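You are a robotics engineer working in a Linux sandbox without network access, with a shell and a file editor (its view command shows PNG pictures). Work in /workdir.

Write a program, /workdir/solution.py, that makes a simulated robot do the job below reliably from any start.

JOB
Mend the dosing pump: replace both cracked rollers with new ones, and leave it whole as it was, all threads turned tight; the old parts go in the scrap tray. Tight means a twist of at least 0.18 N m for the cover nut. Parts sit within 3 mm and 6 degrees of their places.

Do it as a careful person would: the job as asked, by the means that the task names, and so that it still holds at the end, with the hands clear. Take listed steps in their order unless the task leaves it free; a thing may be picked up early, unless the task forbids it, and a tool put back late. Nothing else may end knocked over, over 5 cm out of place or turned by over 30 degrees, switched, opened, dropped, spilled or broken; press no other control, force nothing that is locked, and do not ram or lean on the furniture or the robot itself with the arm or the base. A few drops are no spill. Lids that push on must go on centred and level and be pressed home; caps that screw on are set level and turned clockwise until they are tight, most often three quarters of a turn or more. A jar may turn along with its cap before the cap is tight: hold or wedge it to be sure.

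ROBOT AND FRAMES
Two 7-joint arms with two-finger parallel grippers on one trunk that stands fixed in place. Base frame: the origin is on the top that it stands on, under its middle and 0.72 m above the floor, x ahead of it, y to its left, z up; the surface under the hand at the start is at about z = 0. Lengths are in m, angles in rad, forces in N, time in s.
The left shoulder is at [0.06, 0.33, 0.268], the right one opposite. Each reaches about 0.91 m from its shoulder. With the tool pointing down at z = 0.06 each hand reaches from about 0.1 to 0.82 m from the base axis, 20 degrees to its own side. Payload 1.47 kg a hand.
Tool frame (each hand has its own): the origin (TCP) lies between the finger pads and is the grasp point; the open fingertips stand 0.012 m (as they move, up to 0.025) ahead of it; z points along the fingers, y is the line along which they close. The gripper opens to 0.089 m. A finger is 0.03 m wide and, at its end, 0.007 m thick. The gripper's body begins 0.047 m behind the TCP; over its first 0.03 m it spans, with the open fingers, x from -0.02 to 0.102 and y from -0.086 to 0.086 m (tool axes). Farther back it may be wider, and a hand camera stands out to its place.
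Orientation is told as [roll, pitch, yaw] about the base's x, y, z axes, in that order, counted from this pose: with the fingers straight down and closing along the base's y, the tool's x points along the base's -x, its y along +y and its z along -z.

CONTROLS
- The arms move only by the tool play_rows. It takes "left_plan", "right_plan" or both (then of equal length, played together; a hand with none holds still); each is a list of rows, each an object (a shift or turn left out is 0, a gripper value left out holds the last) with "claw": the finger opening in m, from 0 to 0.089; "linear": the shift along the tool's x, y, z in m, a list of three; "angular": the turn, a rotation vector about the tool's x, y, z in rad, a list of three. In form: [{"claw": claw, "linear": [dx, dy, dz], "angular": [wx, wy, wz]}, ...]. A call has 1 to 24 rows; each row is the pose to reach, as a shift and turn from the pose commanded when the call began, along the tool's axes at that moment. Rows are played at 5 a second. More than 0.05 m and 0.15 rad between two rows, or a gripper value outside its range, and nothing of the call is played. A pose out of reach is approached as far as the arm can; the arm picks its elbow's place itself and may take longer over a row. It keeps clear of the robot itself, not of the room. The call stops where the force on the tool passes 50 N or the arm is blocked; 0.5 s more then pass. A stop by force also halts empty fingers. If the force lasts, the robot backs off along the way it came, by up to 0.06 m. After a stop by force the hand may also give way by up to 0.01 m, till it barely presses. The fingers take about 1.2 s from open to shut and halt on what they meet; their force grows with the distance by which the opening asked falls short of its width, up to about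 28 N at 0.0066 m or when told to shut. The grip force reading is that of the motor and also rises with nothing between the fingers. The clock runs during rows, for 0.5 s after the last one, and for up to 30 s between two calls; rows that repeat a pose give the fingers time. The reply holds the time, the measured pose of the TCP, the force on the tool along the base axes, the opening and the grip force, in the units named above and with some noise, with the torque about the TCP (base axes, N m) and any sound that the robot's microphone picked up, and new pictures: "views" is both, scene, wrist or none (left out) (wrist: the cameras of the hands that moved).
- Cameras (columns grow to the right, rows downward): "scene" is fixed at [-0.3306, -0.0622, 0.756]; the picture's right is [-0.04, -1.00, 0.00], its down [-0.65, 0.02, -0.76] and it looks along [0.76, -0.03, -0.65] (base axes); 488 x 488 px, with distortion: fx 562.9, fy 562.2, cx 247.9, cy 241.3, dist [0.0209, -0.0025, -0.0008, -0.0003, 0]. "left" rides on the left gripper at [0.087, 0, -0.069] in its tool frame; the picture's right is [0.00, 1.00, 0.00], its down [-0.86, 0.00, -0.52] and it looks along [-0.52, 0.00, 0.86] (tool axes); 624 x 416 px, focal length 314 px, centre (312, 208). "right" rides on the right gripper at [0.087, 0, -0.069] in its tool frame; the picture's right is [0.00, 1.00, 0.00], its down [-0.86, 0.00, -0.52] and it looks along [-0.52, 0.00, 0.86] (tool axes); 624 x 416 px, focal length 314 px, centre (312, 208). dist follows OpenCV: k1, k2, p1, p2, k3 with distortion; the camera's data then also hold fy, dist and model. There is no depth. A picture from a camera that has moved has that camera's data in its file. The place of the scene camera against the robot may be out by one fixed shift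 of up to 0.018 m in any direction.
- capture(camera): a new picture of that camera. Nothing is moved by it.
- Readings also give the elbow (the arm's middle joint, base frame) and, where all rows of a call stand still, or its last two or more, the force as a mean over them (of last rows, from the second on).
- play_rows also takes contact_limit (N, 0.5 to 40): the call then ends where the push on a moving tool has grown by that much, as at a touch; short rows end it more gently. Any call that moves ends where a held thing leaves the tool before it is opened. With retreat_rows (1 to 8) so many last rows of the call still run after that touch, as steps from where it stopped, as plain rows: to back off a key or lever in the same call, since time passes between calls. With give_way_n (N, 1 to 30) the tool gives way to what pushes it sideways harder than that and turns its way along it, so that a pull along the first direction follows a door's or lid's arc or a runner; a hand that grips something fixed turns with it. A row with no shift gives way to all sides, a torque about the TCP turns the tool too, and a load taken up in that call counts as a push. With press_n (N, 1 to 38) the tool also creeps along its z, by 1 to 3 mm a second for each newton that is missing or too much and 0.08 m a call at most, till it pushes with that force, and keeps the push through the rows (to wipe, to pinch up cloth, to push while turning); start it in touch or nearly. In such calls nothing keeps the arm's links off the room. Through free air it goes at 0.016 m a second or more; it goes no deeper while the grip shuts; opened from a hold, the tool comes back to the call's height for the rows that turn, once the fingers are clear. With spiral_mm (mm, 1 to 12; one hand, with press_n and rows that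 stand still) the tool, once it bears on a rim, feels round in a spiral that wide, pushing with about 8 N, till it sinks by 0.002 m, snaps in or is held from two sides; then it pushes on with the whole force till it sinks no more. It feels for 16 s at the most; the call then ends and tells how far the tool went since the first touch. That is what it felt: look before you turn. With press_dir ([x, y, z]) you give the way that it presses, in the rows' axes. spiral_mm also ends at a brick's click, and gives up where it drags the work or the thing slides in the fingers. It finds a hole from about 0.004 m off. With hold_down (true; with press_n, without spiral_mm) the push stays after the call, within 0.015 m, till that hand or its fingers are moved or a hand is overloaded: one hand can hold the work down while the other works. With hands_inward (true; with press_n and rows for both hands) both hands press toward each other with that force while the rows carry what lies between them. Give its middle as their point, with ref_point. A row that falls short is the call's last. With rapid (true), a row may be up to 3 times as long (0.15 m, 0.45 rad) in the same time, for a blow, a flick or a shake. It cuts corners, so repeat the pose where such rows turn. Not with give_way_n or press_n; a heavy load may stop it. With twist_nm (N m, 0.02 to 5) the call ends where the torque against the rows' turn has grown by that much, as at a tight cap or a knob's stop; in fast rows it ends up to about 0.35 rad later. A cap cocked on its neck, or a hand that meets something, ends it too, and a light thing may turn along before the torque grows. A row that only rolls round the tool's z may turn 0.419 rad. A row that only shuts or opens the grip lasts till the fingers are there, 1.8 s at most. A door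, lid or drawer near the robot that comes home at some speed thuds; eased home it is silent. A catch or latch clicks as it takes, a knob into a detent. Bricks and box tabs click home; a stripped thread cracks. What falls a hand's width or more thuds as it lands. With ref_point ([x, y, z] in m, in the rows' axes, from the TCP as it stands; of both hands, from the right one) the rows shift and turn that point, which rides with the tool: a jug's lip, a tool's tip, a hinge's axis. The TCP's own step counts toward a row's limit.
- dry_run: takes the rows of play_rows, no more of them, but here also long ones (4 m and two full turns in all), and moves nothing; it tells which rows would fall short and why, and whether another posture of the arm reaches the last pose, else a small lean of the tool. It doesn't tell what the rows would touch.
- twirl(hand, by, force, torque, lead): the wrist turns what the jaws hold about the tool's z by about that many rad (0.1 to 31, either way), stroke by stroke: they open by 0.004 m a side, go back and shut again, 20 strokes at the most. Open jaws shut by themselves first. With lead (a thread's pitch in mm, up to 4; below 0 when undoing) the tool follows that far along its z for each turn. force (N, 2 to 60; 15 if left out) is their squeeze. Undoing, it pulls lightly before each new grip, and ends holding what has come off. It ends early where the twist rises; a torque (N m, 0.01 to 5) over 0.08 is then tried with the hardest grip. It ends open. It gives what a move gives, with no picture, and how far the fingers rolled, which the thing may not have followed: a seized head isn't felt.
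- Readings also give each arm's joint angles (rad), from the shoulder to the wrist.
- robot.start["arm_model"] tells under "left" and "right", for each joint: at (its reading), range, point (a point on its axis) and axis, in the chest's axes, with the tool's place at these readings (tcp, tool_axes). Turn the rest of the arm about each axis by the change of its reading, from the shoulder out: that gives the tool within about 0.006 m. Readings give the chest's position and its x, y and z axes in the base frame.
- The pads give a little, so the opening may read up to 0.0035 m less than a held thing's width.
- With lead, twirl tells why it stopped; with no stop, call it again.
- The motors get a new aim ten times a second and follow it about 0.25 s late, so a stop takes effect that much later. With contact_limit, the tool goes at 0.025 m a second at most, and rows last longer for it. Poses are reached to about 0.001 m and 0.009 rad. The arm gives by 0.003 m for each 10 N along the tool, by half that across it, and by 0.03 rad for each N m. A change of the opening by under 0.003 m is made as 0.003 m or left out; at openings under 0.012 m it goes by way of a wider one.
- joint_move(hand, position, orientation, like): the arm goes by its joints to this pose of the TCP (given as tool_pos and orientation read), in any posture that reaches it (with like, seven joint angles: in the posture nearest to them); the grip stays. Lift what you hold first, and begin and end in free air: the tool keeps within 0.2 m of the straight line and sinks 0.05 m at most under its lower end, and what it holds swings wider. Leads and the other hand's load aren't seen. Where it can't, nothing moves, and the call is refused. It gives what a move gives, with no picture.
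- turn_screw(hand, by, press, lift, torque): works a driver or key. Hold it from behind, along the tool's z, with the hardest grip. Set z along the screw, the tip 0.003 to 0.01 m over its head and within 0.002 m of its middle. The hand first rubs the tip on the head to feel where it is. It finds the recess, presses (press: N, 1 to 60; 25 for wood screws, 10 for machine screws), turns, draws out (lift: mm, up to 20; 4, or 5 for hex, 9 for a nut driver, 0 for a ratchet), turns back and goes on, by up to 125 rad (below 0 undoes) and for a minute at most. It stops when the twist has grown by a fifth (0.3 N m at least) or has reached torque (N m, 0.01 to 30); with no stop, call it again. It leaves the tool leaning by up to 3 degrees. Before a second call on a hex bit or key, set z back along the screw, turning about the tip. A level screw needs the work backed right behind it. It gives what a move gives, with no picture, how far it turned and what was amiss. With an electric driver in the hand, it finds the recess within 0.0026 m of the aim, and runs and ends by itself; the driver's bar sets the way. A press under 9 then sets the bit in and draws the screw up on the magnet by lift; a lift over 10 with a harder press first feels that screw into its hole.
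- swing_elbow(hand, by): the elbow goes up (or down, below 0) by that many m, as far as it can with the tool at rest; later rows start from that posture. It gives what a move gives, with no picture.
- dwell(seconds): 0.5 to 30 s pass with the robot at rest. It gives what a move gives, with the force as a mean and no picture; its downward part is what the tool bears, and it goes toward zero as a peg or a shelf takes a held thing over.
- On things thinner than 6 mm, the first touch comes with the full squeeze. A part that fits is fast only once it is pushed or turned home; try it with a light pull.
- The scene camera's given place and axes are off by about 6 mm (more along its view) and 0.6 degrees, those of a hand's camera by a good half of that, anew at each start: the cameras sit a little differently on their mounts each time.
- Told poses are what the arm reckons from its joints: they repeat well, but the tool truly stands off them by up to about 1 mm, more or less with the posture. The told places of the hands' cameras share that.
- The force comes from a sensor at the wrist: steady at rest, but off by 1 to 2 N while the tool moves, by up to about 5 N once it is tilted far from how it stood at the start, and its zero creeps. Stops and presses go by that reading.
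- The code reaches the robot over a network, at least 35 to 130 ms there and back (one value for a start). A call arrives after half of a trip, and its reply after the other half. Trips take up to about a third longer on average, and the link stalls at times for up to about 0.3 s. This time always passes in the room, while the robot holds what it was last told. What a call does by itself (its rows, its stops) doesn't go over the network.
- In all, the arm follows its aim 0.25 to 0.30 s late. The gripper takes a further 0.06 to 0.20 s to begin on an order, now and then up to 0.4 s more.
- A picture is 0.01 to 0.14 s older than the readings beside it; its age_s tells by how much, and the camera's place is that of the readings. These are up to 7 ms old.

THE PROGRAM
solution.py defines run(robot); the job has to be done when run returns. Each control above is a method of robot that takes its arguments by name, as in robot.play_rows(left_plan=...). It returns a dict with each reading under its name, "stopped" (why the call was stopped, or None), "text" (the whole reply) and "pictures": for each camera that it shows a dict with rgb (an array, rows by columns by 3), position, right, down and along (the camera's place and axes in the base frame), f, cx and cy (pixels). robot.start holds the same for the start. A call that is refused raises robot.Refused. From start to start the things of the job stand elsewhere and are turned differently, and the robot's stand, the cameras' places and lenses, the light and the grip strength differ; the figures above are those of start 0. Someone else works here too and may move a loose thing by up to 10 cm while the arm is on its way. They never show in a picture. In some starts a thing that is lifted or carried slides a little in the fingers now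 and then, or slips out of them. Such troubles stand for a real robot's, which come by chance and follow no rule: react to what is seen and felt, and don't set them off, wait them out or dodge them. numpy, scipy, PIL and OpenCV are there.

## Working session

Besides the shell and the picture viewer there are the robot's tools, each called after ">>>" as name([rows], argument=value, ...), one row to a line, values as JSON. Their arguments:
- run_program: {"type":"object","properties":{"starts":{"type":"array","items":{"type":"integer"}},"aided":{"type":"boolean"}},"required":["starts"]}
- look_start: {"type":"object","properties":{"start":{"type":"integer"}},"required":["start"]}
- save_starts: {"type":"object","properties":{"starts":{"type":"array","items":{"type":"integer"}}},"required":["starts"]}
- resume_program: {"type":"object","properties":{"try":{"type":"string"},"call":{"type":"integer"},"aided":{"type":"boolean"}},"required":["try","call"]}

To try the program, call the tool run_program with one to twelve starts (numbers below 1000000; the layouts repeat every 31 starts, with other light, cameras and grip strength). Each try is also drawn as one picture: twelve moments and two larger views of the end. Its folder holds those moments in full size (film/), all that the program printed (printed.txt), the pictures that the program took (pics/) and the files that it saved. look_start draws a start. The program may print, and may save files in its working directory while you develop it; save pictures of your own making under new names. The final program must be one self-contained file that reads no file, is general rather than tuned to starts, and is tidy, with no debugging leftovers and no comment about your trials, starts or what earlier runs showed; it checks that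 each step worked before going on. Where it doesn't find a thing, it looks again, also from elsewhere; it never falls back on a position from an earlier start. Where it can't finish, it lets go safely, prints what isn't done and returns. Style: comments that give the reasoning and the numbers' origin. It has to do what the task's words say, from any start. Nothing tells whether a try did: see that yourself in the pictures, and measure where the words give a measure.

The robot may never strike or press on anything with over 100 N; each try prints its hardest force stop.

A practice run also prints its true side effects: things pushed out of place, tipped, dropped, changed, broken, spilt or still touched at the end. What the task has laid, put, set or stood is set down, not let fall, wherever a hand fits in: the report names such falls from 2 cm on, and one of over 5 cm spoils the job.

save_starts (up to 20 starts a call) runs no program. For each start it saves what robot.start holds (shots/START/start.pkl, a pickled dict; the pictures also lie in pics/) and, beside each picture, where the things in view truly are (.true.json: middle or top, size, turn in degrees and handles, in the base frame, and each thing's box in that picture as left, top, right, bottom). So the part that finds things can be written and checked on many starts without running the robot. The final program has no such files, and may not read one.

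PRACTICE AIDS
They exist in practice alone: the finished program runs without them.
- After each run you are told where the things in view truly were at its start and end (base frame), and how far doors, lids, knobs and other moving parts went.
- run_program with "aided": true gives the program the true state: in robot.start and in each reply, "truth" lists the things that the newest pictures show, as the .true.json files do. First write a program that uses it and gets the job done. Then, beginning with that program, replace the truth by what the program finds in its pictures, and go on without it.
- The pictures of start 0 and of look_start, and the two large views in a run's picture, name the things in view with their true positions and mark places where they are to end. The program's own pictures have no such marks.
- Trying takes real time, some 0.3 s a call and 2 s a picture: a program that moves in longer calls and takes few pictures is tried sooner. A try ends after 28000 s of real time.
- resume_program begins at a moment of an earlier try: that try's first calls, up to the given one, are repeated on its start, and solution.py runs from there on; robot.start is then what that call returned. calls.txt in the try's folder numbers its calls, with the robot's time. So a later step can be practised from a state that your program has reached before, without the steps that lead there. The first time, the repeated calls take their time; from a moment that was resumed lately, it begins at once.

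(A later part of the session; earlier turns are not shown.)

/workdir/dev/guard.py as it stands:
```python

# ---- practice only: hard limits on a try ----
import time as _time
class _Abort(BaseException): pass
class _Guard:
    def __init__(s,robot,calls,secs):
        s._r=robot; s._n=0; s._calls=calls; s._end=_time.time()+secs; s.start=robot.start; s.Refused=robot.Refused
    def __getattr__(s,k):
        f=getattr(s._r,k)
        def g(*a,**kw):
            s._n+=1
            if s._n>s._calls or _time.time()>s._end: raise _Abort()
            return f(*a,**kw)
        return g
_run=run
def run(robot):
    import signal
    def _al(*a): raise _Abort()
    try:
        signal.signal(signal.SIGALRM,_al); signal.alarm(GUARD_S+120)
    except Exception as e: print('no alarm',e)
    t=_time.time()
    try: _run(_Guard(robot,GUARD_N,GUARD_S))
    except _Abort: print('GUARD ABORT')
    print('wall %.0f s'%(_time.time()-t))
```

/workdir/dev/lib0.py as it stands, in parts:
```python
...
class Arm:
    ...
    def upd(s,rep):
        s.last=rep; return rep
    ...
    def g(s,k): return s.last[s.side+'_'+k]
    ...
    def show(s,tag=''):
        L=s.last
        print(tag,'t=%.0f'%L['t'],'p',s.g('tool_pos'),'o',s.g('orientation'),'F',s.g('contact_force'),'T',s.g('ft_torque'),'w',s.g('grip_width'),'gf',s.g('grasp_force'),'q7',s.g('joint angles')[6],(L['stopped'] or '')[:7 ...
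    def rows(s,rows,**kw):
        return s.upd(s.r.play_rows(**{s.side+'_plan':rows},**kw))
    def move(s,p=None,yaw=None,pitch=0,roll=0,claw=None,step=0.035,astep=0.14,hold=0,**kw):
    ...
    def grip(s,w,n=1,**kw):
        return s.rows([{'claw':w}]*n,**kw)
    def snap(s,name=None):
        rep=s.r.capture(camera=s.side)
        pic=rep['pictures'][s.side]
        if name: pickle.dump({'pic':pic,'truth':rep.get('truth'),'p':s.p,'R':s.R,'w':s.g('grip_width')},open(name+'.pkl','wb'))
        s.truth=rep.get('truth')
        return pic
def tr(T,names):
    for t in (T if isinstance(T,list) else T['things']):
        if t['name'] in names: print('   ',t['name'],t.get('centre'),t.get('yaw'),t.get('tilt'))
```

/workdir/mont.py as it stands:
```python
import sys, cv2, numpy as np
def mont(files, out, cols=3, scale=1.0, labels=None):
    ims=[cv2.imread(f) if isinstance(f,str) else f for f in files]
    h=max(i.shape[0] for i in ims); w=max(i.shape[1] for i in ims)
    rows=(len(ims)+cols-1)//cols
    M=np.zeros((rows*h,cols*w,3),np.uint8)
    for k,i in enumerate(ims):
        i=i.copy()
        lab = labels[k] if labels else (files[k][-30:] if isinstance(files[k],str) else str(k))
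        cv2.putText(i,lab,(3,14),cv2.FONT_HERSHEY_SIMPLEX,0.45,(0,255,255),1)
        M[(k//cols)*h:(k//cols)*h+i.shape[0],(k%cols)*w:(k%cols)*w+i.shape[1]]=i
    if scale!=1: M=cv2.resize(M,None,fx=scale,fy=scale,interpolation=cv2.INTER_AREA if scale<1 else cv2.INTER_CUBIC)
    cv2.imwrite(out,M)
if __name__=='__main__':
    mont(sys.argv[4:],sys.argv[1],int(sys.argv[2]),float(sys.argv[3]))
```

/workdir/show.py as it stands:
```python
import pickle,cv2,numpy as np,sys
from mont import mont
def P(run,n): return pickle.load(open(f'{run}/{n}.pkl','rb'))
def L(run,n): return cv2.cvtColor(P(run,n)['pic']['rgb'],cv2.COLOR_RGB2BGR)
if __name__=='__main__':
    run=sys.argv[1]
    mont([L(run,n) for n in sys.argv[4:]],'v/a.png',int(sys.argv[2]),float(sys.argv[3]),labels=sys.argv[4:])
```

View /workdir/v/a.png

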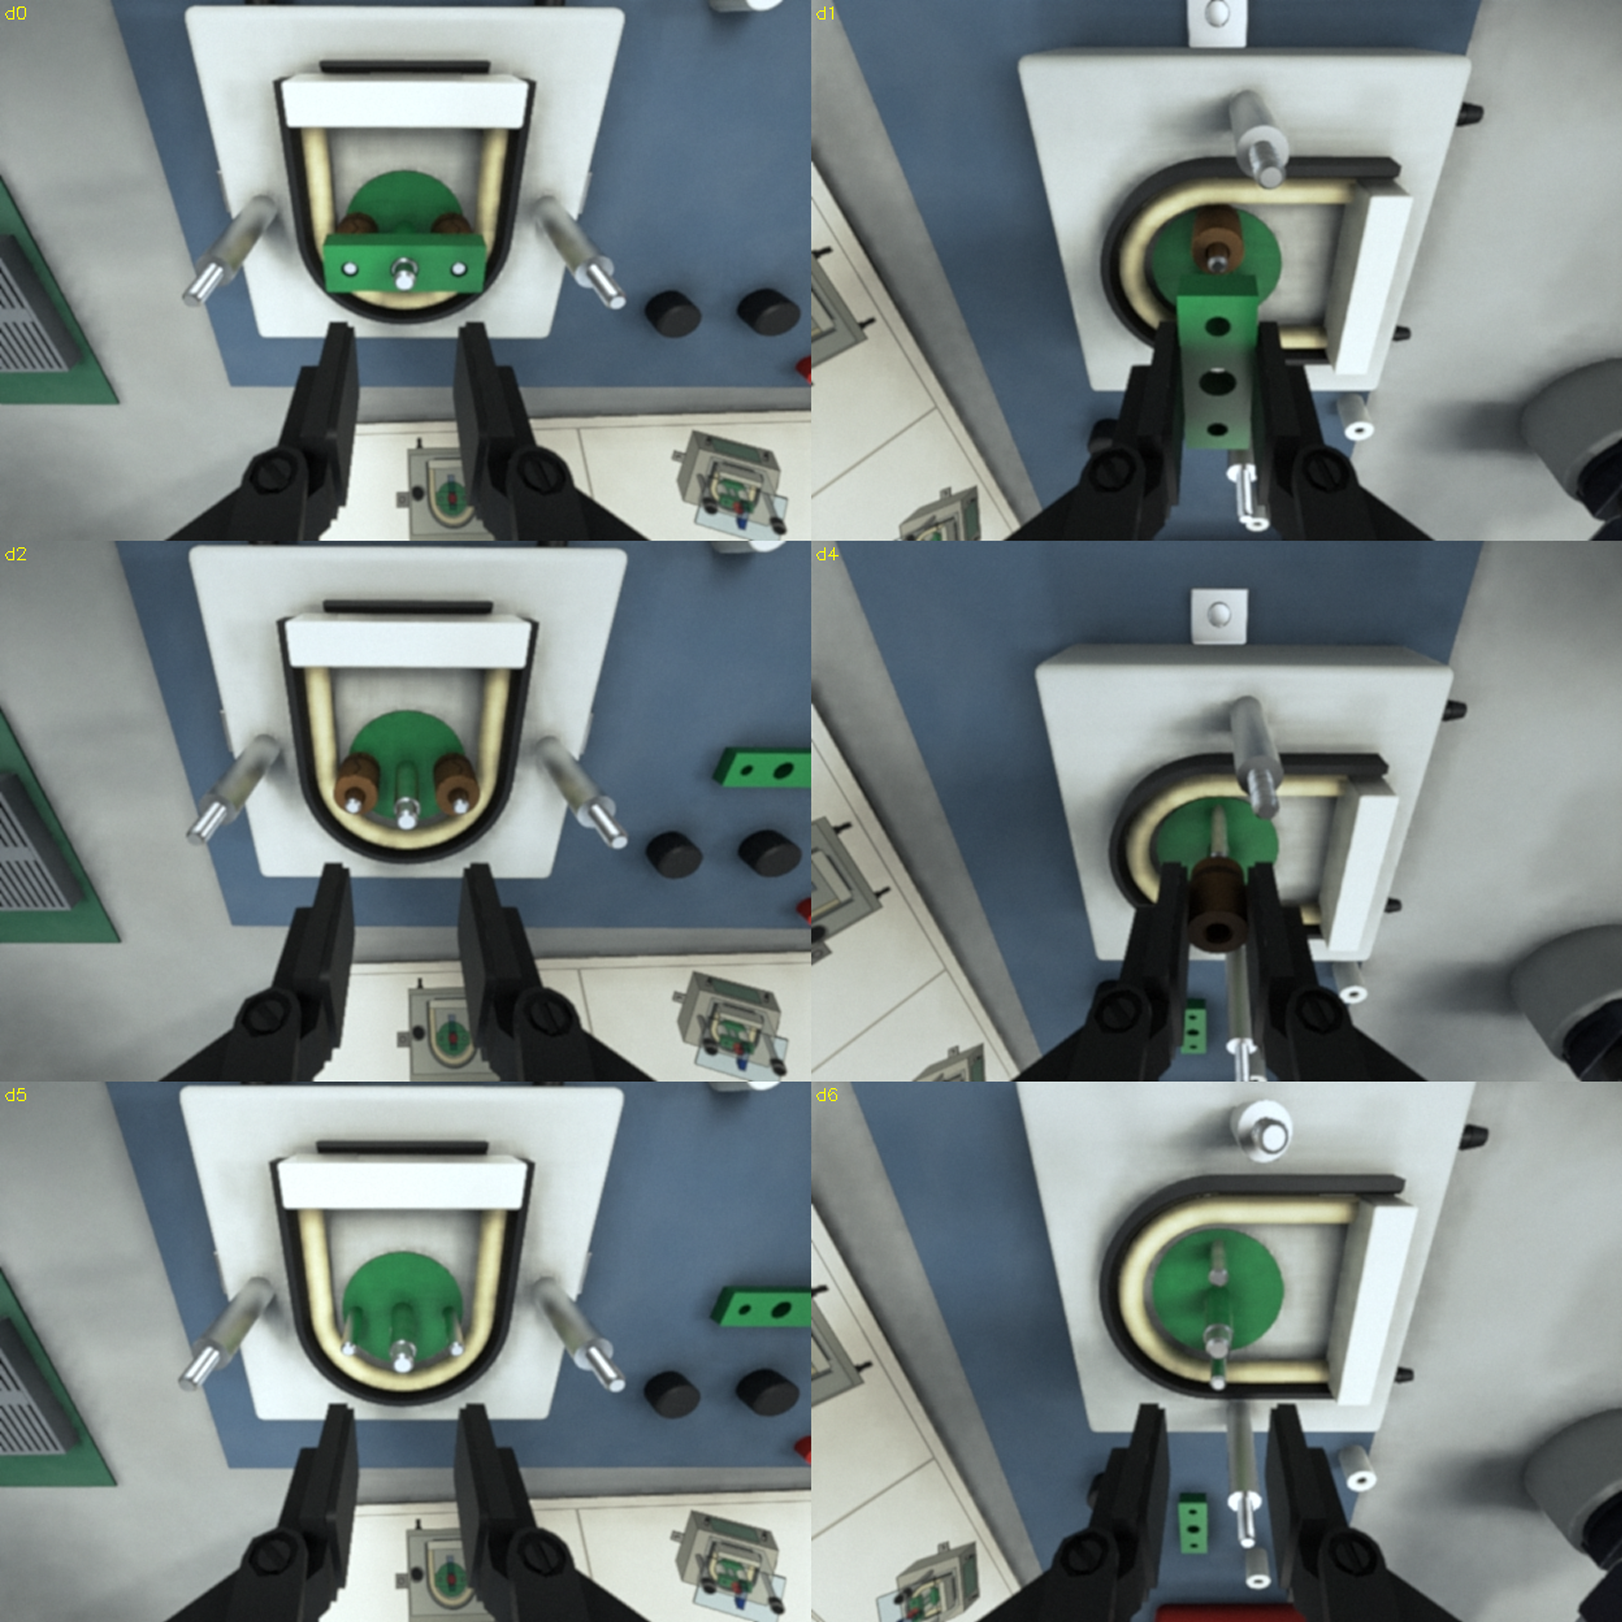

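```bash
cd /workdir && cat > dev/e2.py <<'EOF'
GUARD_N,GUARD_S=500,1200
def fine(A,p,yaw,n=4,tol=0.00025):
    out=[]
    for k in range(n):
        A.move(p,yaw); e=A.p-p; out.append(np.round(e*1000,1).tolist())
        if np.abs(e[:2]).max()<tol: break
    return out
def run(robot):
    A=Arm(robot,'left'); B=Arm(robot,'right'); Y=np.pi/2
    A.move([0.24,0.106,0.19],Y,claw=0.04)
    A.move([0.24,0.106,0.09],Y); A.snap('e0')
    print(fine(A,np.array([0.24,0.106,0.04]),Y)); A.snap('e1')
    A.grip(0.0); A.show('grip'); g=A.p; A.snap('e2'); tr(A.truth,['roller'])
    A.move([0.24,0.106,0.19],Y); A.snap('e3')
    A.move([0.272,-0.1295,0.19],Y)
    A.move([0.272,-0.1295,0.128],Y); A.snap('e4')
    for dx,dy in [(0,0),(.7,0),(1.4,0),(2.1,0),(-.7,0),(-1.4,0),(-2.1,0),(0,.7),(0,1.4),(0,2.1),(0,-.7),(0,-1.4),(0,-2.1)]:
        p=np.array([0.272+dx/1000,-0.1295+dy/1000,0.127])
        f=fine(A,p,Y); p0=A.p
        A.move(A.p-[0,0,0.012],step=0.0015,contact_limit=3)
        print(dx,dy,f,'from',np.round((p0-[0.272,-0.1295,0])*1000,1),'to',np.round((A.p-[0.272,-0.1295,0])*1000,1),A.g('contact_force'),bool(A.last['stopped']))
        A.move([A.p[0],A.p[1],0.127],step=0.004)
    A.snap('e5')
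    p=np.array([0.272+0.002,-0.1295+0.0015,0.127]); fine(A,p,Y)
    A.rows([{}]*5,press_n=6,spiral_mm=4); A.show('spiral'); print(A.last['text'][-300:]); A.snap('e6'); tr(A.truth,['roller'])
EOF
cat dev/lib0.py dev/e2.py dev/guard.py > solution.py
```

```text
(no output)
```

>>> resume_program(try="runs/009_start2", call=133, aided=true)

```text
start 2: the program ran to its end; ended at 652 s after 88 calls; force stops 0; side effects: dp roller is still touched; picture: runs/010_start2/film.png
truly, at the start (base frame, m): pump tube middle [0.26, -0.15, 0.063], turned -90.0 degrees; roller middle [0.179, -0.009, 0.015], turned 63.0 degrees; roller middle [0.24, 0.106, 0.015], turned -109.0 degrees; rotor bar middle [0.272, -0.15, 0.082], turned -90.0 degrees; pump cover middle [0.262, -0.15, 0.088], turned -90.0 degrees; rotor cap middle [0.272, -0.15, 0.094], turned -90.0 degrees; cover nut middle [0.262, -0.088, 0.118], turned -90.0 degrees; cover nut middle [0.262, -0.212, 0.118], turned -90.0 degrees; cracked roller middle [0.272, -0.171, 0.065], turned -90.0 degrees; scrap top [0.255, 0.24, 0.007], turned -90.0 degrees; leaflet middle [0.553, -0.011, 0.133], turned -87.0 degrees; scrap screen middle [0.348, -0.442, 0.017], turned 1.0 degrees; scrap tray middle [0.255, 0.24, 0.018], turned -90.0 degrees
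truly, at the end (base frame, m): pump tube middle [0.26, -0.15, 0.063], turned -90.0 degrees; roller middle [0.179, -0.009, 0.015], turned 63.0 degrees; roller middle [0.272, -0.129, 0.065], turned -106.0 degrees; rotor bar middle [0.29, 0.06, 0.008], turned -90.0 degrees; pump cover middle [0.422, 0.31, 0.04], turned -61.0 degrees; cover nut middle [0.35, 0.02, 0.012], turned 89.0 degrees; cracked roller middle [0.256, 0.26, 0.019], turned -90.0 degrees; cracked roller middle [0.256, 0.219, 0.019], turned -90.0 degrees; scrap top [0.255, 0.24, 0.007], turned -90.0 degrees; leaflet middle [0.553, -0.011, 0.133], turned -87.0 degrees; scrap screen middle [0.348, -0.442, 0.017], turned 1.0 degrees; scrap screen middle [0.35, -0.603, 0.017], turned -1.0 degrees; rinse arm middle [0.257, -0.565, 0.014], turned -90.0 degrees; scrap tray middle [0.255, 0.24, 0.018], turned -90.0 degrees
0 0 [[-0.3, -0.3, 0.1], [-0.3, -0.3, 0.0], [-0.3, 0.0, -0.1], [0.7, 0.8, -0.3]] from [  0.7   0.8 126.7] to [  0.4   0.  114.7] [0.6, 0.5, 0.2] False
0.7 0 [[-0.5, 0.3, 0.3], [0.3, -0.5, -0.4], [0.4, -0.3, -0.2], [-0.7, 0.7, -0.4]] from [  0.    0.7 126.6] to [  0.2   0.3 115.1] [0.7, 0.3, 0.1] False
1.4 0 [[1.4, -0.1, 1.0], [-0.9, 0.0, -1.2], [0.8, 0.3, -0.1], [-1.0, -0.2, 1.0]] from [  0.4  -0.2 128. ] to [  0.2  -0.2 120.5] [0.5, 0.5, 0.1] True
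2.1 0 [[0.0, 0.1, 0.1]] from [2.100e+00 1.000e-01 1.271e+02] to [  1.5  -0.2 121.7] [0.4, 0.3, 0.8] True
-0.7 0 [[-0.4, 0.4, -0.4], [-0.3, -0.4, -0.1], [0.6, 0.4, 0.7], [-0.1, -0.4, -0.4]] from [ -0.8  -0.4 126.6] to [ -0.2  -0.4 120.7] [0.8, 0.7, 0.1] True
-1.4 0 [[-0.6, -0.4, 0.1], [0.1, 0.5, 0.2], [0.1, 0.4, 0.1], [0.2, -1.0, 0.0]] from [ -1.2  -1.  127. ] to [ -0.7  -0.4 121.3] [0.8, 0.8, 0.4] True
-2.1 0 [[-0.1, -0.2, 0.0]] from [ -2.2  -0.2 127. ] to [ -0.5   0.2 120.4] [3.7, 0.0, -0.5] True
0 0.7 [[0.2, 0.3, -0.6], [0.4, 0.2, 0.5], [-0.1, -0.6, -0.6], [0.4, 0.5, 0.5]] from [  0.4   1.2 127.5] to [-1.000e-01  6.000e-01  1.168e+02] [0.8, -0.9, 0.0] True
0 1.4 [[-0.3, 0.2, 0.8], [-0.8, -0.6, -0.3], [-0.2, 0.2, -0.2]] from [ -0.2   1.6 126.8] to [  0.2   0.5 120.4] [0.4, -2.3, -0.1] True
0 2.1 [[0.1, -0.6, 0.6], [0.5, 0.3, -0.5], [-0.4, -0.2, 0.6], [0.3, 0.8, -0.9]] from [  0.3   2.9 126.1] to [  0.4   2.1 122.6] [0.5, -0.2, 0.6] True
0 -0.7 [[-0.8, 0.6, -0.2], [0.5, -0.5, 0.8], [-0.3, 0.3, 0.0], [0.4, -0.7, 0.0]] from [  0.4  -1.4 127. ] to [  0.5  -0.5 120.9] [0.5, 0.5, 0.7] True
0 -1.4 [[0.3, 0.1, 1.6], [0.0, 0.1, -0.7]] from [  0.   -1.3 126.3] to [  0.2  -1.1 121.7] [0.7, 0.7, 0.5] True
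0 -2.1 [[-0.4, 0.2, 0.0], [0.4, -0.6, 0.9], [-0.6, 0.2, -0.3], [0.1, -0.5, -0.5]] from [ 1.000e-01 -2.600e+00  1.265e+02] to [  0.8  -2.  122.5] [0.4, 0.5, 0.7] True
spiral t=652 p [0.272, -0.1292, 0.0896] o [0.0, 0.0, 1.571] F [0.3, 0.6, 1.3] T [-0.09, 0.08, -0.03] w 0.0173 gf 28.4 q7 -1.072 stopped in row 5 (left hand): it sank and bears again, or is held from ['the left tool went since the first touch: [-0.0028, -0.0005, -0.0329]']
24]
the left tool went since the first touch: [-0.0028, -0.0005, -0.0329]
chest position: [0.0002, 0.0, 0.2681]
chest axes: [[1.0, 0.0, 0.0], [0.0, 1.0, 0.0], [0.0, 0.0, 1.0]]
stopped in row 5 (left hand): it sank and bears again, or is held from two sides; the commanded pose is now the measured one
    roller [0.179, -0.009, 0.015] 63.0 0
    roller [0.272, -0.129, 0.065] -106.0 0
wall 83 s
```

```bash
cd /workdir && cat runs/010_start2/printed.txt | cut -c1-400 | head -12; python3 show.py runs/010_start2 3 1 e0 e1 e2 e3 e4 e6; tail -2 runs/010_start2/calls.txt
```

```text
[[0.2, 0.0, -0.1]]
grip t=566 p [0.2403, 0.1061, 0.0397] o [-0.003, -0.007, 1.574] F [0.6, 0.3, 0.5] T [-0.06, 0.09, -0.03] w 0.0176 gf 27.6 q7 -1.538  
    roller [0.179, -0.009, 0.015] 63.0 0
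    roller [0.24, 0.106, 0.015] -106.0 1
0 0 [[-0.3, -0.3, 0.1], [-0.3, -0.3, 0.0], [-0.3, 0.0, -0.1], [0.7, 0.8, -0.3]] from [  0.7   0.8 126.7] to [  0.4   0.  114.7] [0.6, 0.5, 0.2] False
0.7 0 [[-0.5, 0.3, 0.3], [0.3, -0.5, -0.4], [0.4, -0.3, -0.2], [-0.7, 0.7, -0.4]] from [  0.    0.7 126.6] to [  0.2   0.3 115.1] [0.7, 0.3, 0.1] False
1.4 0 [[1.4, -0.1, 1.0], [-0.9, 0.0, -1.2], [0.8, 0.3, -0.1], [-1.0, -0.2, 1.0]] from [  0.4  -0.2 128. ] to [  0.2  -0.2 120.5] [0.5, 0.5, 0.1] True
2.1 0 [[0.0, 0.1, 0.1]] from [2.100e+00 1.000e-01 1.271e+02] to [  1.5  -0.2 121.7] [0.4, 0.3, 0.8] True
-0.7 0 [[-0.4, 0.4, -0.4], [-0.3, -0.4, -0.1], [0.6, 0.4, 0.7], [-0.1, -0.4, -0.4]] from [ -0.8  -0.4 126.6] to [ -0.2  -0.4 120.7] [0.8, 0.7, 0.1] True
-1.4 0 [[-0.6, -0.4, 0.1], [0.1, 0.5, 0.2], [0.1, 0.4, 0.1], [0.2, -1.0, 0.0]] from [ -1.2  -1.  127. ] to [ -0.7  -0.4 121.3] [0.8, 0.8, 0.4] True
-2.1 0 [[-0.1, -0.2, 0.0]] from [ -2.2  -0.2 127. ] to [ -0.5   0.2 120.4] [3.7, 0.0, -0.5] True
0 0.7 [[0.2, 0.3, -0.6], [0.4, 0.2, 0.5], [-0.1, -0.6, -0.6], [0.4, 0.5, 0.5]] from [  0.4   1.2 127.5] to [-1.000e-01  6.000e-01  1.168e+02] [0.8, -0.9, 0.0] True
220 652.0 s play_rows
221 652.0 s capture
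```

View /workdir/v/a.png

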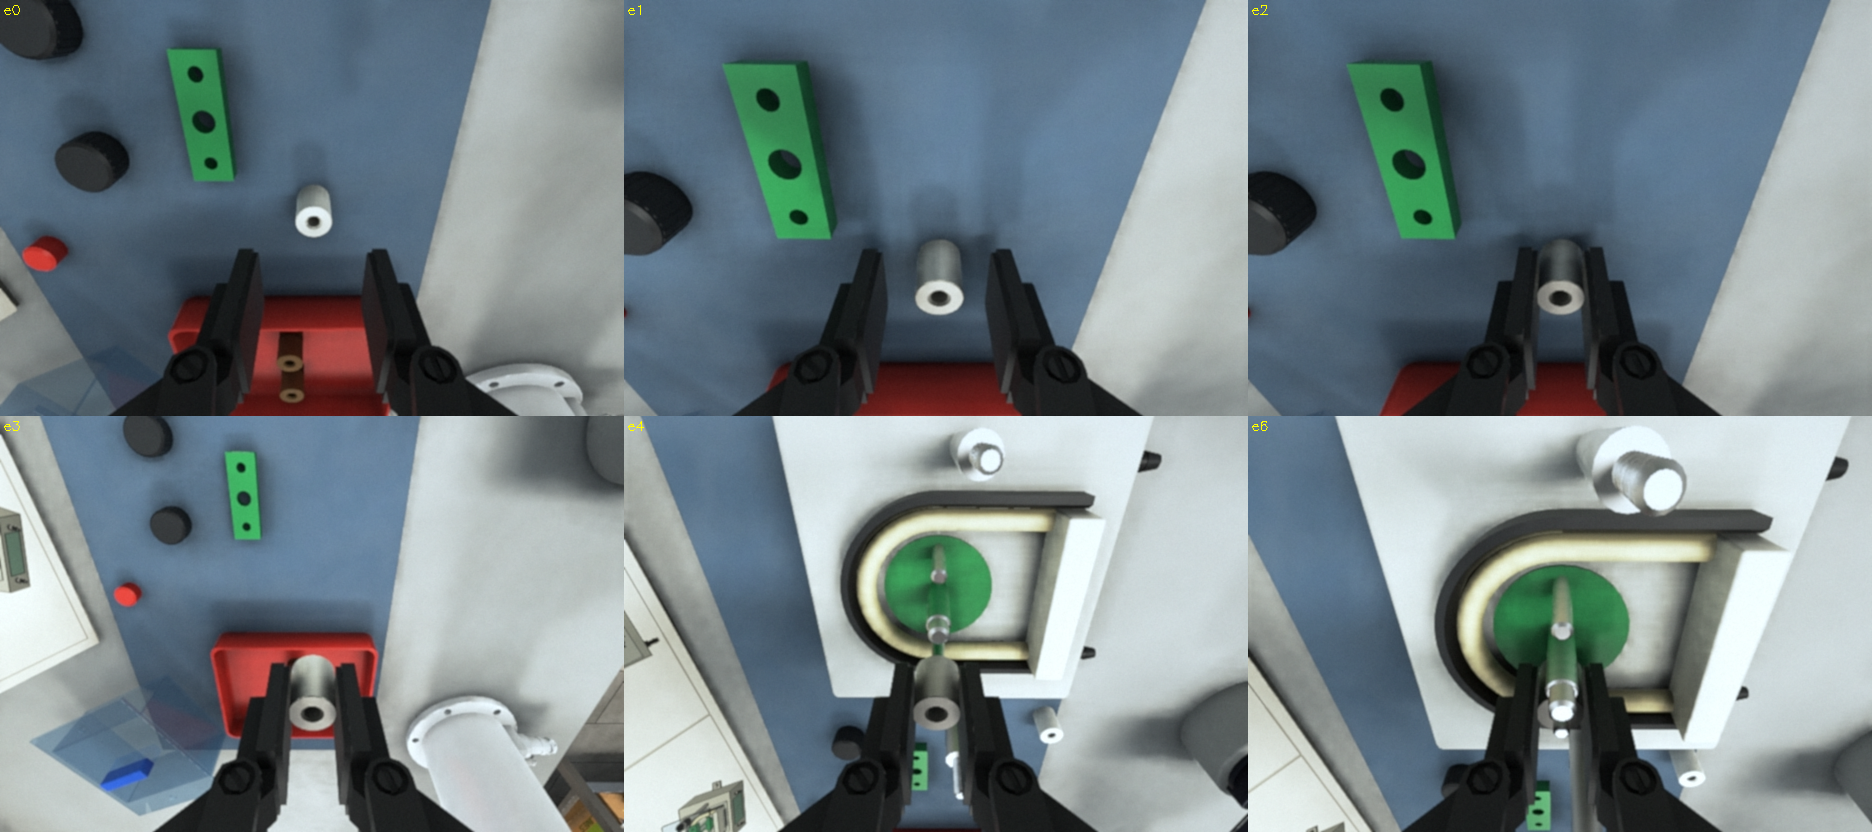

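```bash
cd /workdir && cat > dev/e2.py <<'EOF'
GUARD_N,GUARD_S=500,1200
def pick(A,x,y,z,yaw,w,name,zs=0.19):
    A.move([A.p[0],A.p[1],zs],claw=w)
    A.move([x,y,zs],yaw,claw=w); A.move([x,y,z+0.04],yaw); A.snap(name+'0'); A.move([x,y,z],yaw,step=0.015); A.grip(0); A.show('grip '+name); A.snap(name+'1')
    A.move([x,y,zs],yaw)
def run(robot):
    A=Arm(robot,'left'); B=Arm(robot,'right'); Y=np.pi/2
    A.grip(0.028); A.move(A.p+[0,0,0.04],step=0.01)
    pick(A,0.179,-0.009,0.04,Y,0.04,'r')
    A.move([0.2705,-0.172,0.19],Y); A.move([0.2705,-0.172,0.125],Y)
    A.rows([{}]*5,press_n=6,spiral_mm=4); A.show('spiral')
    A.grip(0.028); A.move(A.p+[0,0,0.04],step=0.01)
    pick(A,0.29,0.06,0.029,Y,0.04,'b')
    A.move([0.2735,-0.1485,0.19],Y); A.move([0.2735,-0.1485,0.127],Y+0.02); A.snap('b2')
    A.rows([{}]*5,press_n=6,spiral_mm=4); A.show('spiral bar'); A.snap('b3'); tr(A.truth,['rotor bar','roller'])
    if A.p[2]>0.105:
        A.rows([{}]*5,press_n=6,spiral_mm=4); A.show('spiral bar'); A.snap('b3'); tr(A.truth,['rotor bar','roller'])
    A.grip(0.03); A.move(A.p+[0,0,0.04],step=0.01)
    pick(A,0.401,0.14,0.029,0,0.04,'c')
    A.move([0.2735,-0.1485,0.19],Y); A.move([0.2735,-0.1485,0.127],Y); A.snap('c2')
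    A.rows([{}]*5,press_n=6,spiral_mm=4); A.show('spiral cap'); A.snap('c3'); tr(A.truth,['rotor cap'])
    for f in (10,14,18,22):
        A.rows([{}]*8,press_n=f); A.show('press %d'%f)
    A.snap('c4'); tr(A.truth,['rotor cap'])
    A.grip(0.03); A.move(A.p+[0,0,0.04],step=0.01); A.snap('c5'); tr(A.truth,['rotor cap'])
    pick(A,0.422,0.31,0.089,np.radians(29),0.04,'k',0.24)
    A.move([0.36,0.1,0.24],0); A.move([0.2635,-0.1485,0.24],0); A.move([0.2635,-0.1485,0.165],0); A.snap('k2'); A.show(); tr(A.truth,['pump cover'])
    A.rows([{}]*5,press_n=6,spiral_mm=4); A.show('spiral cover'); A.snap('k3'); tr(A.truth,['pump cover'])
    A.grip(0.03); A.move(A.p+[0,0,0.04],step=0.01); A.snap('k4'); tr(A.truth,['pump cover'])
    pick(A,0.35,0.02,0.031,0,0.045,'n',0.2)
    A.move([0.2635,-0.0865,0.2],0); A.move([0.2635,-0.0865,0.16],0); A.snap('n2')
    A.rows([{}]*5,press_n=6,spiral_mm=4); A.show('spiral nut'); A.snap('n3'); tr(A.truth,['cover nut'])
    A.upd(robot.twirl(hand='left',by=6,force=30,lead=1.0,torque=0.25)); A.show('twirl'); A.snap('n4'); tr(A.truth,['cover nut'])
EOF
cat dev/lib0.py dev/e2.py dev/guard.py > solution.py
```

```text
(no output)
```

>>> resume_program(try="runs/010_start2", call=221, aided=true)

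```text
start 2: the program ran to its end; ended at 797 s after 83 calls; force stops 0; side effects: none; picture: runs/011_start2/film.png
truly, at the start (base frame, m): pump tube middle [0.26, -0.15, 0.063], turned -90.0 degrees; roller middle [0.179, -0.009, 0.015], turned 63.0 degrees; roller middle [0.24, 0.106, 0.015], turned -109.0 degrees; rotor bar middle [0.272, -0.15, 0.082], turned -90.0 degrees; pump cover middle [0.262, -0.15, 0.088], turned -90.0 degrees; rotor cap middle [0.272, -0.15, 0.094], turned -90.0 degrees; cover nut middle [0.262, -0.088, 0.118], turned -90.0 degrees; cover nut middle [0.262, -0.212, 0.118], turned -90.0 degrees; cracked roller middle [0.272, -0.171, 0.065], turned -90.0 degrees; scrap top [0.255, 0.24, 0.007], turned -90.0 degrees; leaflet middle [0.553, -0.011, 0.133], turned -87.0 degrees; scrap screen middle [0.348, -0.442, 0.017], turned 1.0 degrees; scrap tray middle [0.255, 0.24, 0.018], turned -90.0 degrees
truly, at the end (base frame, m): pump tube middle [0.26, -0.15, 0.063], turned -90.0 degrees; roller middle [0.272, -0.17, 0.065], turned 63.0 degrees; roller middle [0.272, -0.129, 0.065], turned -106.0 degrees; rotor bar middle [0.272, -0.15, 0.082], turned -89.0 degrees; pump cover middle [0.262, -0.15, 0.088], turned -90.0 degrees; rotor cap middle [0.272, -0.15, 0.094], turned -90.0 degrees; cover nut middle [0.348, 0.08, 0.012], turned 90.0 degrees; cover nut middle [0.262, -0.088, 0.123], turned 104.0 degrees; cracked roller middle [0.256, 0.26, 0.019], turned -90.0 degrees; cracked roller middle [0.256, 0.219, 0.019], turned -90.0 degrees; scrap top [0.255, 0.24, 0.007], turned -90.0 degrees; leaflet middle [0.553, -0.011, 0.133], turned -87.0 degrees; scrap screen middle [0.348, -0.442, 0.017], turned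 1.0 degrees; scrap screen middle [0.35, -0.603, 0.017], turned -1.0 degrees; rinse arm middle [0.257, -0.565, 0.014], turned -90.0 degrees; scrap tray middle [0.255, 0.24, 0.018], turned -90.0 degrees
0.0] F [0.6, 0.6, 0.4] T [-0.12, 0.08, -0.02] w 0.0176 gf 28.4 q7 -2.255  
spiral cap t=712 p [0.2725, -0.1489, 0.1148] o [0.012, 0.0, 1.569] F [-0.8, 0.7, 1.5] T [-0.12, 0.07, -0.02] w 0.0176 gf 27.9 q7 -1.044 stopped in row 5 (left hand): it sank and bears again, or is held from ['the left tool went since the first touch: [-0.0008, 0.0003, -0.0049]']
    rotor cap [0.272, -0.15, 0.096] -90.0 0
press 10 t=714 p [0.2722, -0.1494, 0.1138] o [0.014, 0.002, 1.57] F [-3.8, 4.0, 9.5] T [-0.12, 0.13, -0.03] w 0.0176 gf 27.8 q7 -1.044  ['heard: snap']
press 14 t=716 p [0.2722, -0.1493, 0.1136] o [0.013, 0.004, 1.569] F [-5.1, 6.0, 15.3] T [-0.07, 0.09, -0.03] w 0.0176 gf 27.9 q7 -1.044  
press 18 t=718 p [0.2722, -0.1493, 0.1134] o [0.013, 0.005, 1.569] F [-5.7, 7.0, 17.4] T [-0.07, 0.14, -0.04] w 0.0176 gf 27.8 q7 -1.045  
press 22 t=720 p [0.2722, -0.1493, 0.1126] o [0.014, 0.006, 1.569] F [-6.8, 8.3, 21.2] T [-0.03, 0.19, -0.03] w 0.0176 gf 28.0 q7 -1.044  
    rotor cap [0.272, -0.15, 0.094] -90.0 0
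    rotor cap [0.272, -0.15, 0.094] -90.0 0
grip k t=734 p [0.4221, 0.3095, 0.0893] o [0.0, -0.002, 0.503] F [0.4, 0.3, 0.5] T [-0.07, 0.04, 0.0] w 0.012 gf 28.2 q7 -2.704  
 t=740 p [0.2639, -0.1483, 0.1648] o [0.002, 0.0, 0.0] F [0.7, 0.6, -1.2] T [-0.1, 0.08, -0.01] w 0.012 gf 27.9 q7 -2.354  
    pump cover [0.263, -0.148, 0.115] -90.0 2
spiral cover t=745 p [0.262, -0.1496, 0.1395] o [-0.003, -0.016, 0.003] F [0.1, 0.7, -1.2] T [-0.12, 0.08, -0.05] w 0.012 gf 28.1 q7 -2.36 stopped in row 5 (left hand): it sank and bears again, or is held from ['the left tool went since the first touch: [-0.0009, -0.0004, -0.0137]']
    pump cover [0.262, -0.15, 0.089] -90.0 1
    pump cover [0.262, -0.15, 0.088] -90.0 0
grip n t=755 p [0.3497, 0.0205, 0.0307] o [0.0, -0.002, 0.002] F [0.6, 0.3, 1.0] T [-0.11, 0.05, -0.02] w 0.0259 gf 27.8 q7 -2.756  
spiral nut t=769 p [0.2614, -0.0883, 0.1424] o [0.003, -0.011, -0.005] F [0.6, -0.1, 1.2] T [-0.14, 0.07, -0.02] w 0.0259 gf 28.3 q7 -2.166 stopped in row 5 (left hand): it sank and bears again, or is held from ['the left tool went since the first touch: [-0.0004, 0.0, -0.0002]']
    cover nut [0.348, 0.08, 0.012] 90.0 0
    cover nut [0.262, -0.088, 0.124] 89.0 0
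twirl t=796 p [0.262, -0.0879, 0.1406] o [-0.007, -0.01, 0.274] F [0.5, 0.8, 0.6] T [-0.15, 0.06, -0.03] w 0.0392 gf 0.0 q7 -1.754  ['fingers rolled: 6.004', 'strokes: 3']
    cover nut [0.348, 0.08, 0.012] 90.0 0
    cover nut [0.262, -0.088, 0.123] 104.0 0
wall 115 s
```

```bash
cd /workdir && cat runs/011_start2/printed.txt | cut -c1-330 | sed 's/ T \[[^]]*\]//' | head -22; tail -2 runs/011_start2/calls.txt;  python3 show.py runs/011_start2 3 1 b1 b2 c2 k0 k2 k3 n1 n2 n4
```

```text
grip r t=661 p [0.1788, -0.0085, 0.0401] o [-0.002, -0.004, 1.573] F [0.6, 0.4, 0.5] w 0.0179 gf 28.2 q7 -1.171  
spiral t=672 p [0.2722, -0.1699, 0.09] o [0.002, -0.009, 1.566] F [-0.1, 0.6, 1.0] w 0.0179 gf 27.3 q7 -1.031 stopped in row 5 (left hand): it sank and bears again, or is held from ['the left tool went since the first touch: [0.0019, 0.0019, -0.0329]']
grip b t=681 p [0.2897, 0.0597, 0.0289] o [0.0, 0.0, 1.57] F [0.6, 0.7, 0.4] w 0.02 gf 28.5 q7 -1.487  
spiral bar t=691 p [0.272, -0.1499, 0.1029] o [0.003, 0.002, 1.588] F [0.0, 0.5, 1.5] w 0.02 gf 28.0 q7 -1.023 stopped in row 5 (left hand): it sank and bears again, or is held from ['the left tool went since the first touch: [-0.0005, -0.001, -0.01]']
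    roller [0.272, -0.17, 0.065] 63.0 0
    roller [0.272, -0.129, 0.065] -106.0 0
    rotor bar [0.272, -0.15, 0.082] -89.0 0
grip c t=702 p [0.4012, 0.1393, 0.0286] o [-0.004, 0.0, 0.0] F [0.6, 0.6, 0.4] w 0.0176 gf 28.4 q7 -2.255  
spiral cap t=712 p [0.2725, -0.1489, 0.1148] o [0.012, 0.0, 1.569] F [-0.8, 0.7, 1.5] w 0.0176 gf 27.9 q7 -1.044 stopped in row 5 (left hand): it sank and bears again, or is held from ['the left tool went since the first touch: [-0.0008, 0.0003, -0.0049]']
    rotor cap [0.272, -0.15, 0.096] -90.0 0
press 10 t=714 p [0.2722, -0.1494, 0.1138] o [0.014, 0.002, 1.57] F [-3.8, 4.0, 9.5] w 0.0176 gf 27.8 q7 -1.044  ['heard: snap']
press 14 t=716 p [0.2722, -0.1493, 0.1136] o [0.013, 0.004, 1.569] F [-5.1, 6.0, 15.3] w 0.0176 gf 27.9 q7 -1.044  
press 18 t=718 p [0.2722, -0.1493, 0.1134] o [0.013, 0.005, 1.569] F [-5.7, 7.0, 17.4] w 0.0176 gf 27.8 q7 -1.045  
press 22 t=720 p [0.2722, -0.1493, 0.1126] o [0.014, 0.006, 1.569] F [-6.8, 8.3, 21.2] w 0.0176 gf 28.0 q7 -1.044  
    rotor cap [0.272, -0.15, 0.094] -90.0 0
    rotor cap [0.272, -0.15, 0.094] -90.0 0
grip k t=734 p [0.4221, 0.3095, 0.0893] o [0.0, -0.002, 0.503] F [0.4, 0.3, 0.5] w 0.012 gf 28.2 q7 -2.704  
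 t=740 p [0.2639, -0.1483, 0.1648] o [0.002, 0.0, 0.0] F [0.7, 0.6, -1.2] w 0.012 gf 27.9 q7 -2.354  
    pump cover [0.263, -0.148, 0.115] -90.0 2
spiral cover t=745 p [0.262, -0.1496, 0.1395] o [-0.003, -0.016, 0.003] F [0.1, 0.7, -1.2] w 0.012 gf 28.1 q7 -2.36 stopped in row 5 (left hand): it sank and bears again, or is held from ['the left tool went since the first touch: [-0.0009, -0.0004, -0.0137]']
    pump cover [0.262, -0.15, 0.089] -90.0 1
    pump cover [0.262, -0.15, 0.088] -90.0 0
303 796.5 s twirl
304 796.5 s capture
```

View /workdir/v/a.png

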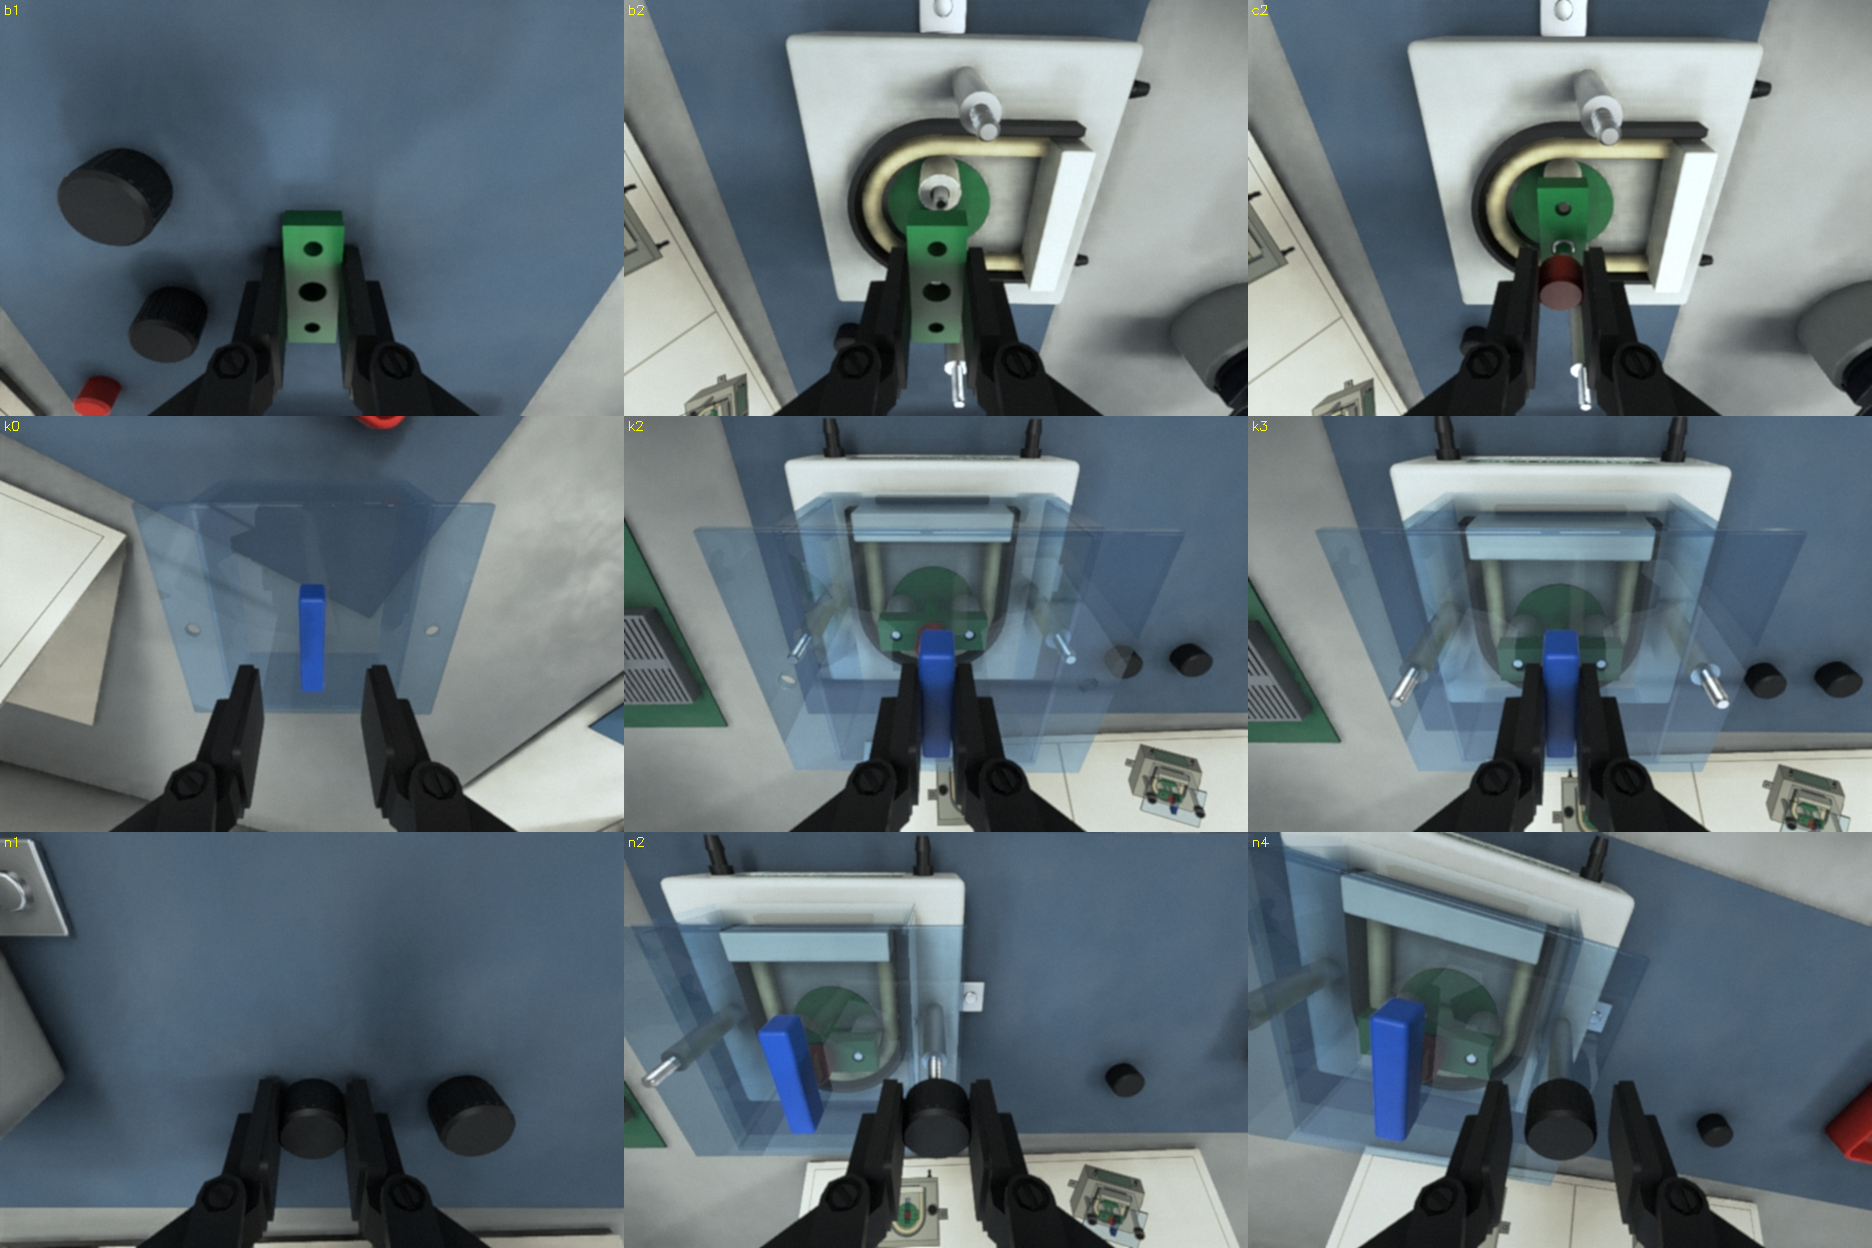

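```bash
cd /workdir && cat > dev/e2.py <<'EOF'
GUARD_N,GUARD_S=500,1200
def roll(A,ang,dz=0,step=0.41,claw=None,**kw):
    n=int(np.ceil(abs(ang)/step)); done=0
    rows=[{'angular':[0,0,ang*(i+1)/n],'linear':[0,0,dz*(i+1)/n]} for i in range(n)]
    if claw is not None:
        for r in rows: r['claw']=claw
    return A.rows(rows,**kw)
def run(robot):
    A=Arm(robot,'left'); B=Arm(robot,'right'); Y=np.pi/2
    print(robot.dry_run(left_plan=[{'angular':[0,0,-4.6]}]))
    print(robot.dry_run(left_plan=[{'angular':[0,0,-1.5*k]} for k in range(1,5)]))
    print(robot.dry_run(left_plan=[{'linear':[0.2,0.05,0]},{'linear':[0.26,0.08,0]},{'linear':[-0.6,0.08,0]}]))
    roll(A,-(2.85-A.g('joint angles')[6])); A.show('back')
    for k in range(8):
        A.grip(0.0); A.show('grip')
        roll(A,5.7,0.0009,twist_nm=0.08); A.show('turn')
        if A.last['stopped']: break
        A.grip(0.034)
        try: roll(A,-5.7,step=0.41 if k%2 else 1.2,rapid=not k%2); A.show('back')
        except robot.Refused as e:
            print(e); roll(A,-5.7); A.show('back')
    A.snap('t0'); tr(A.truth,['cover nut'])
    for k in range(12):
        roll(A,0.06); A.show('tight')
        if abs(A.g('ft_torque')[2])>0.3: break
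    A.snap('t1'); tr(A.truth,['cover nut'])
    A.grip(0.034)
EOF
cat dev/lib0.py dev/e2.py dev/guard.py > solution.py
```

```text
(no output)
```

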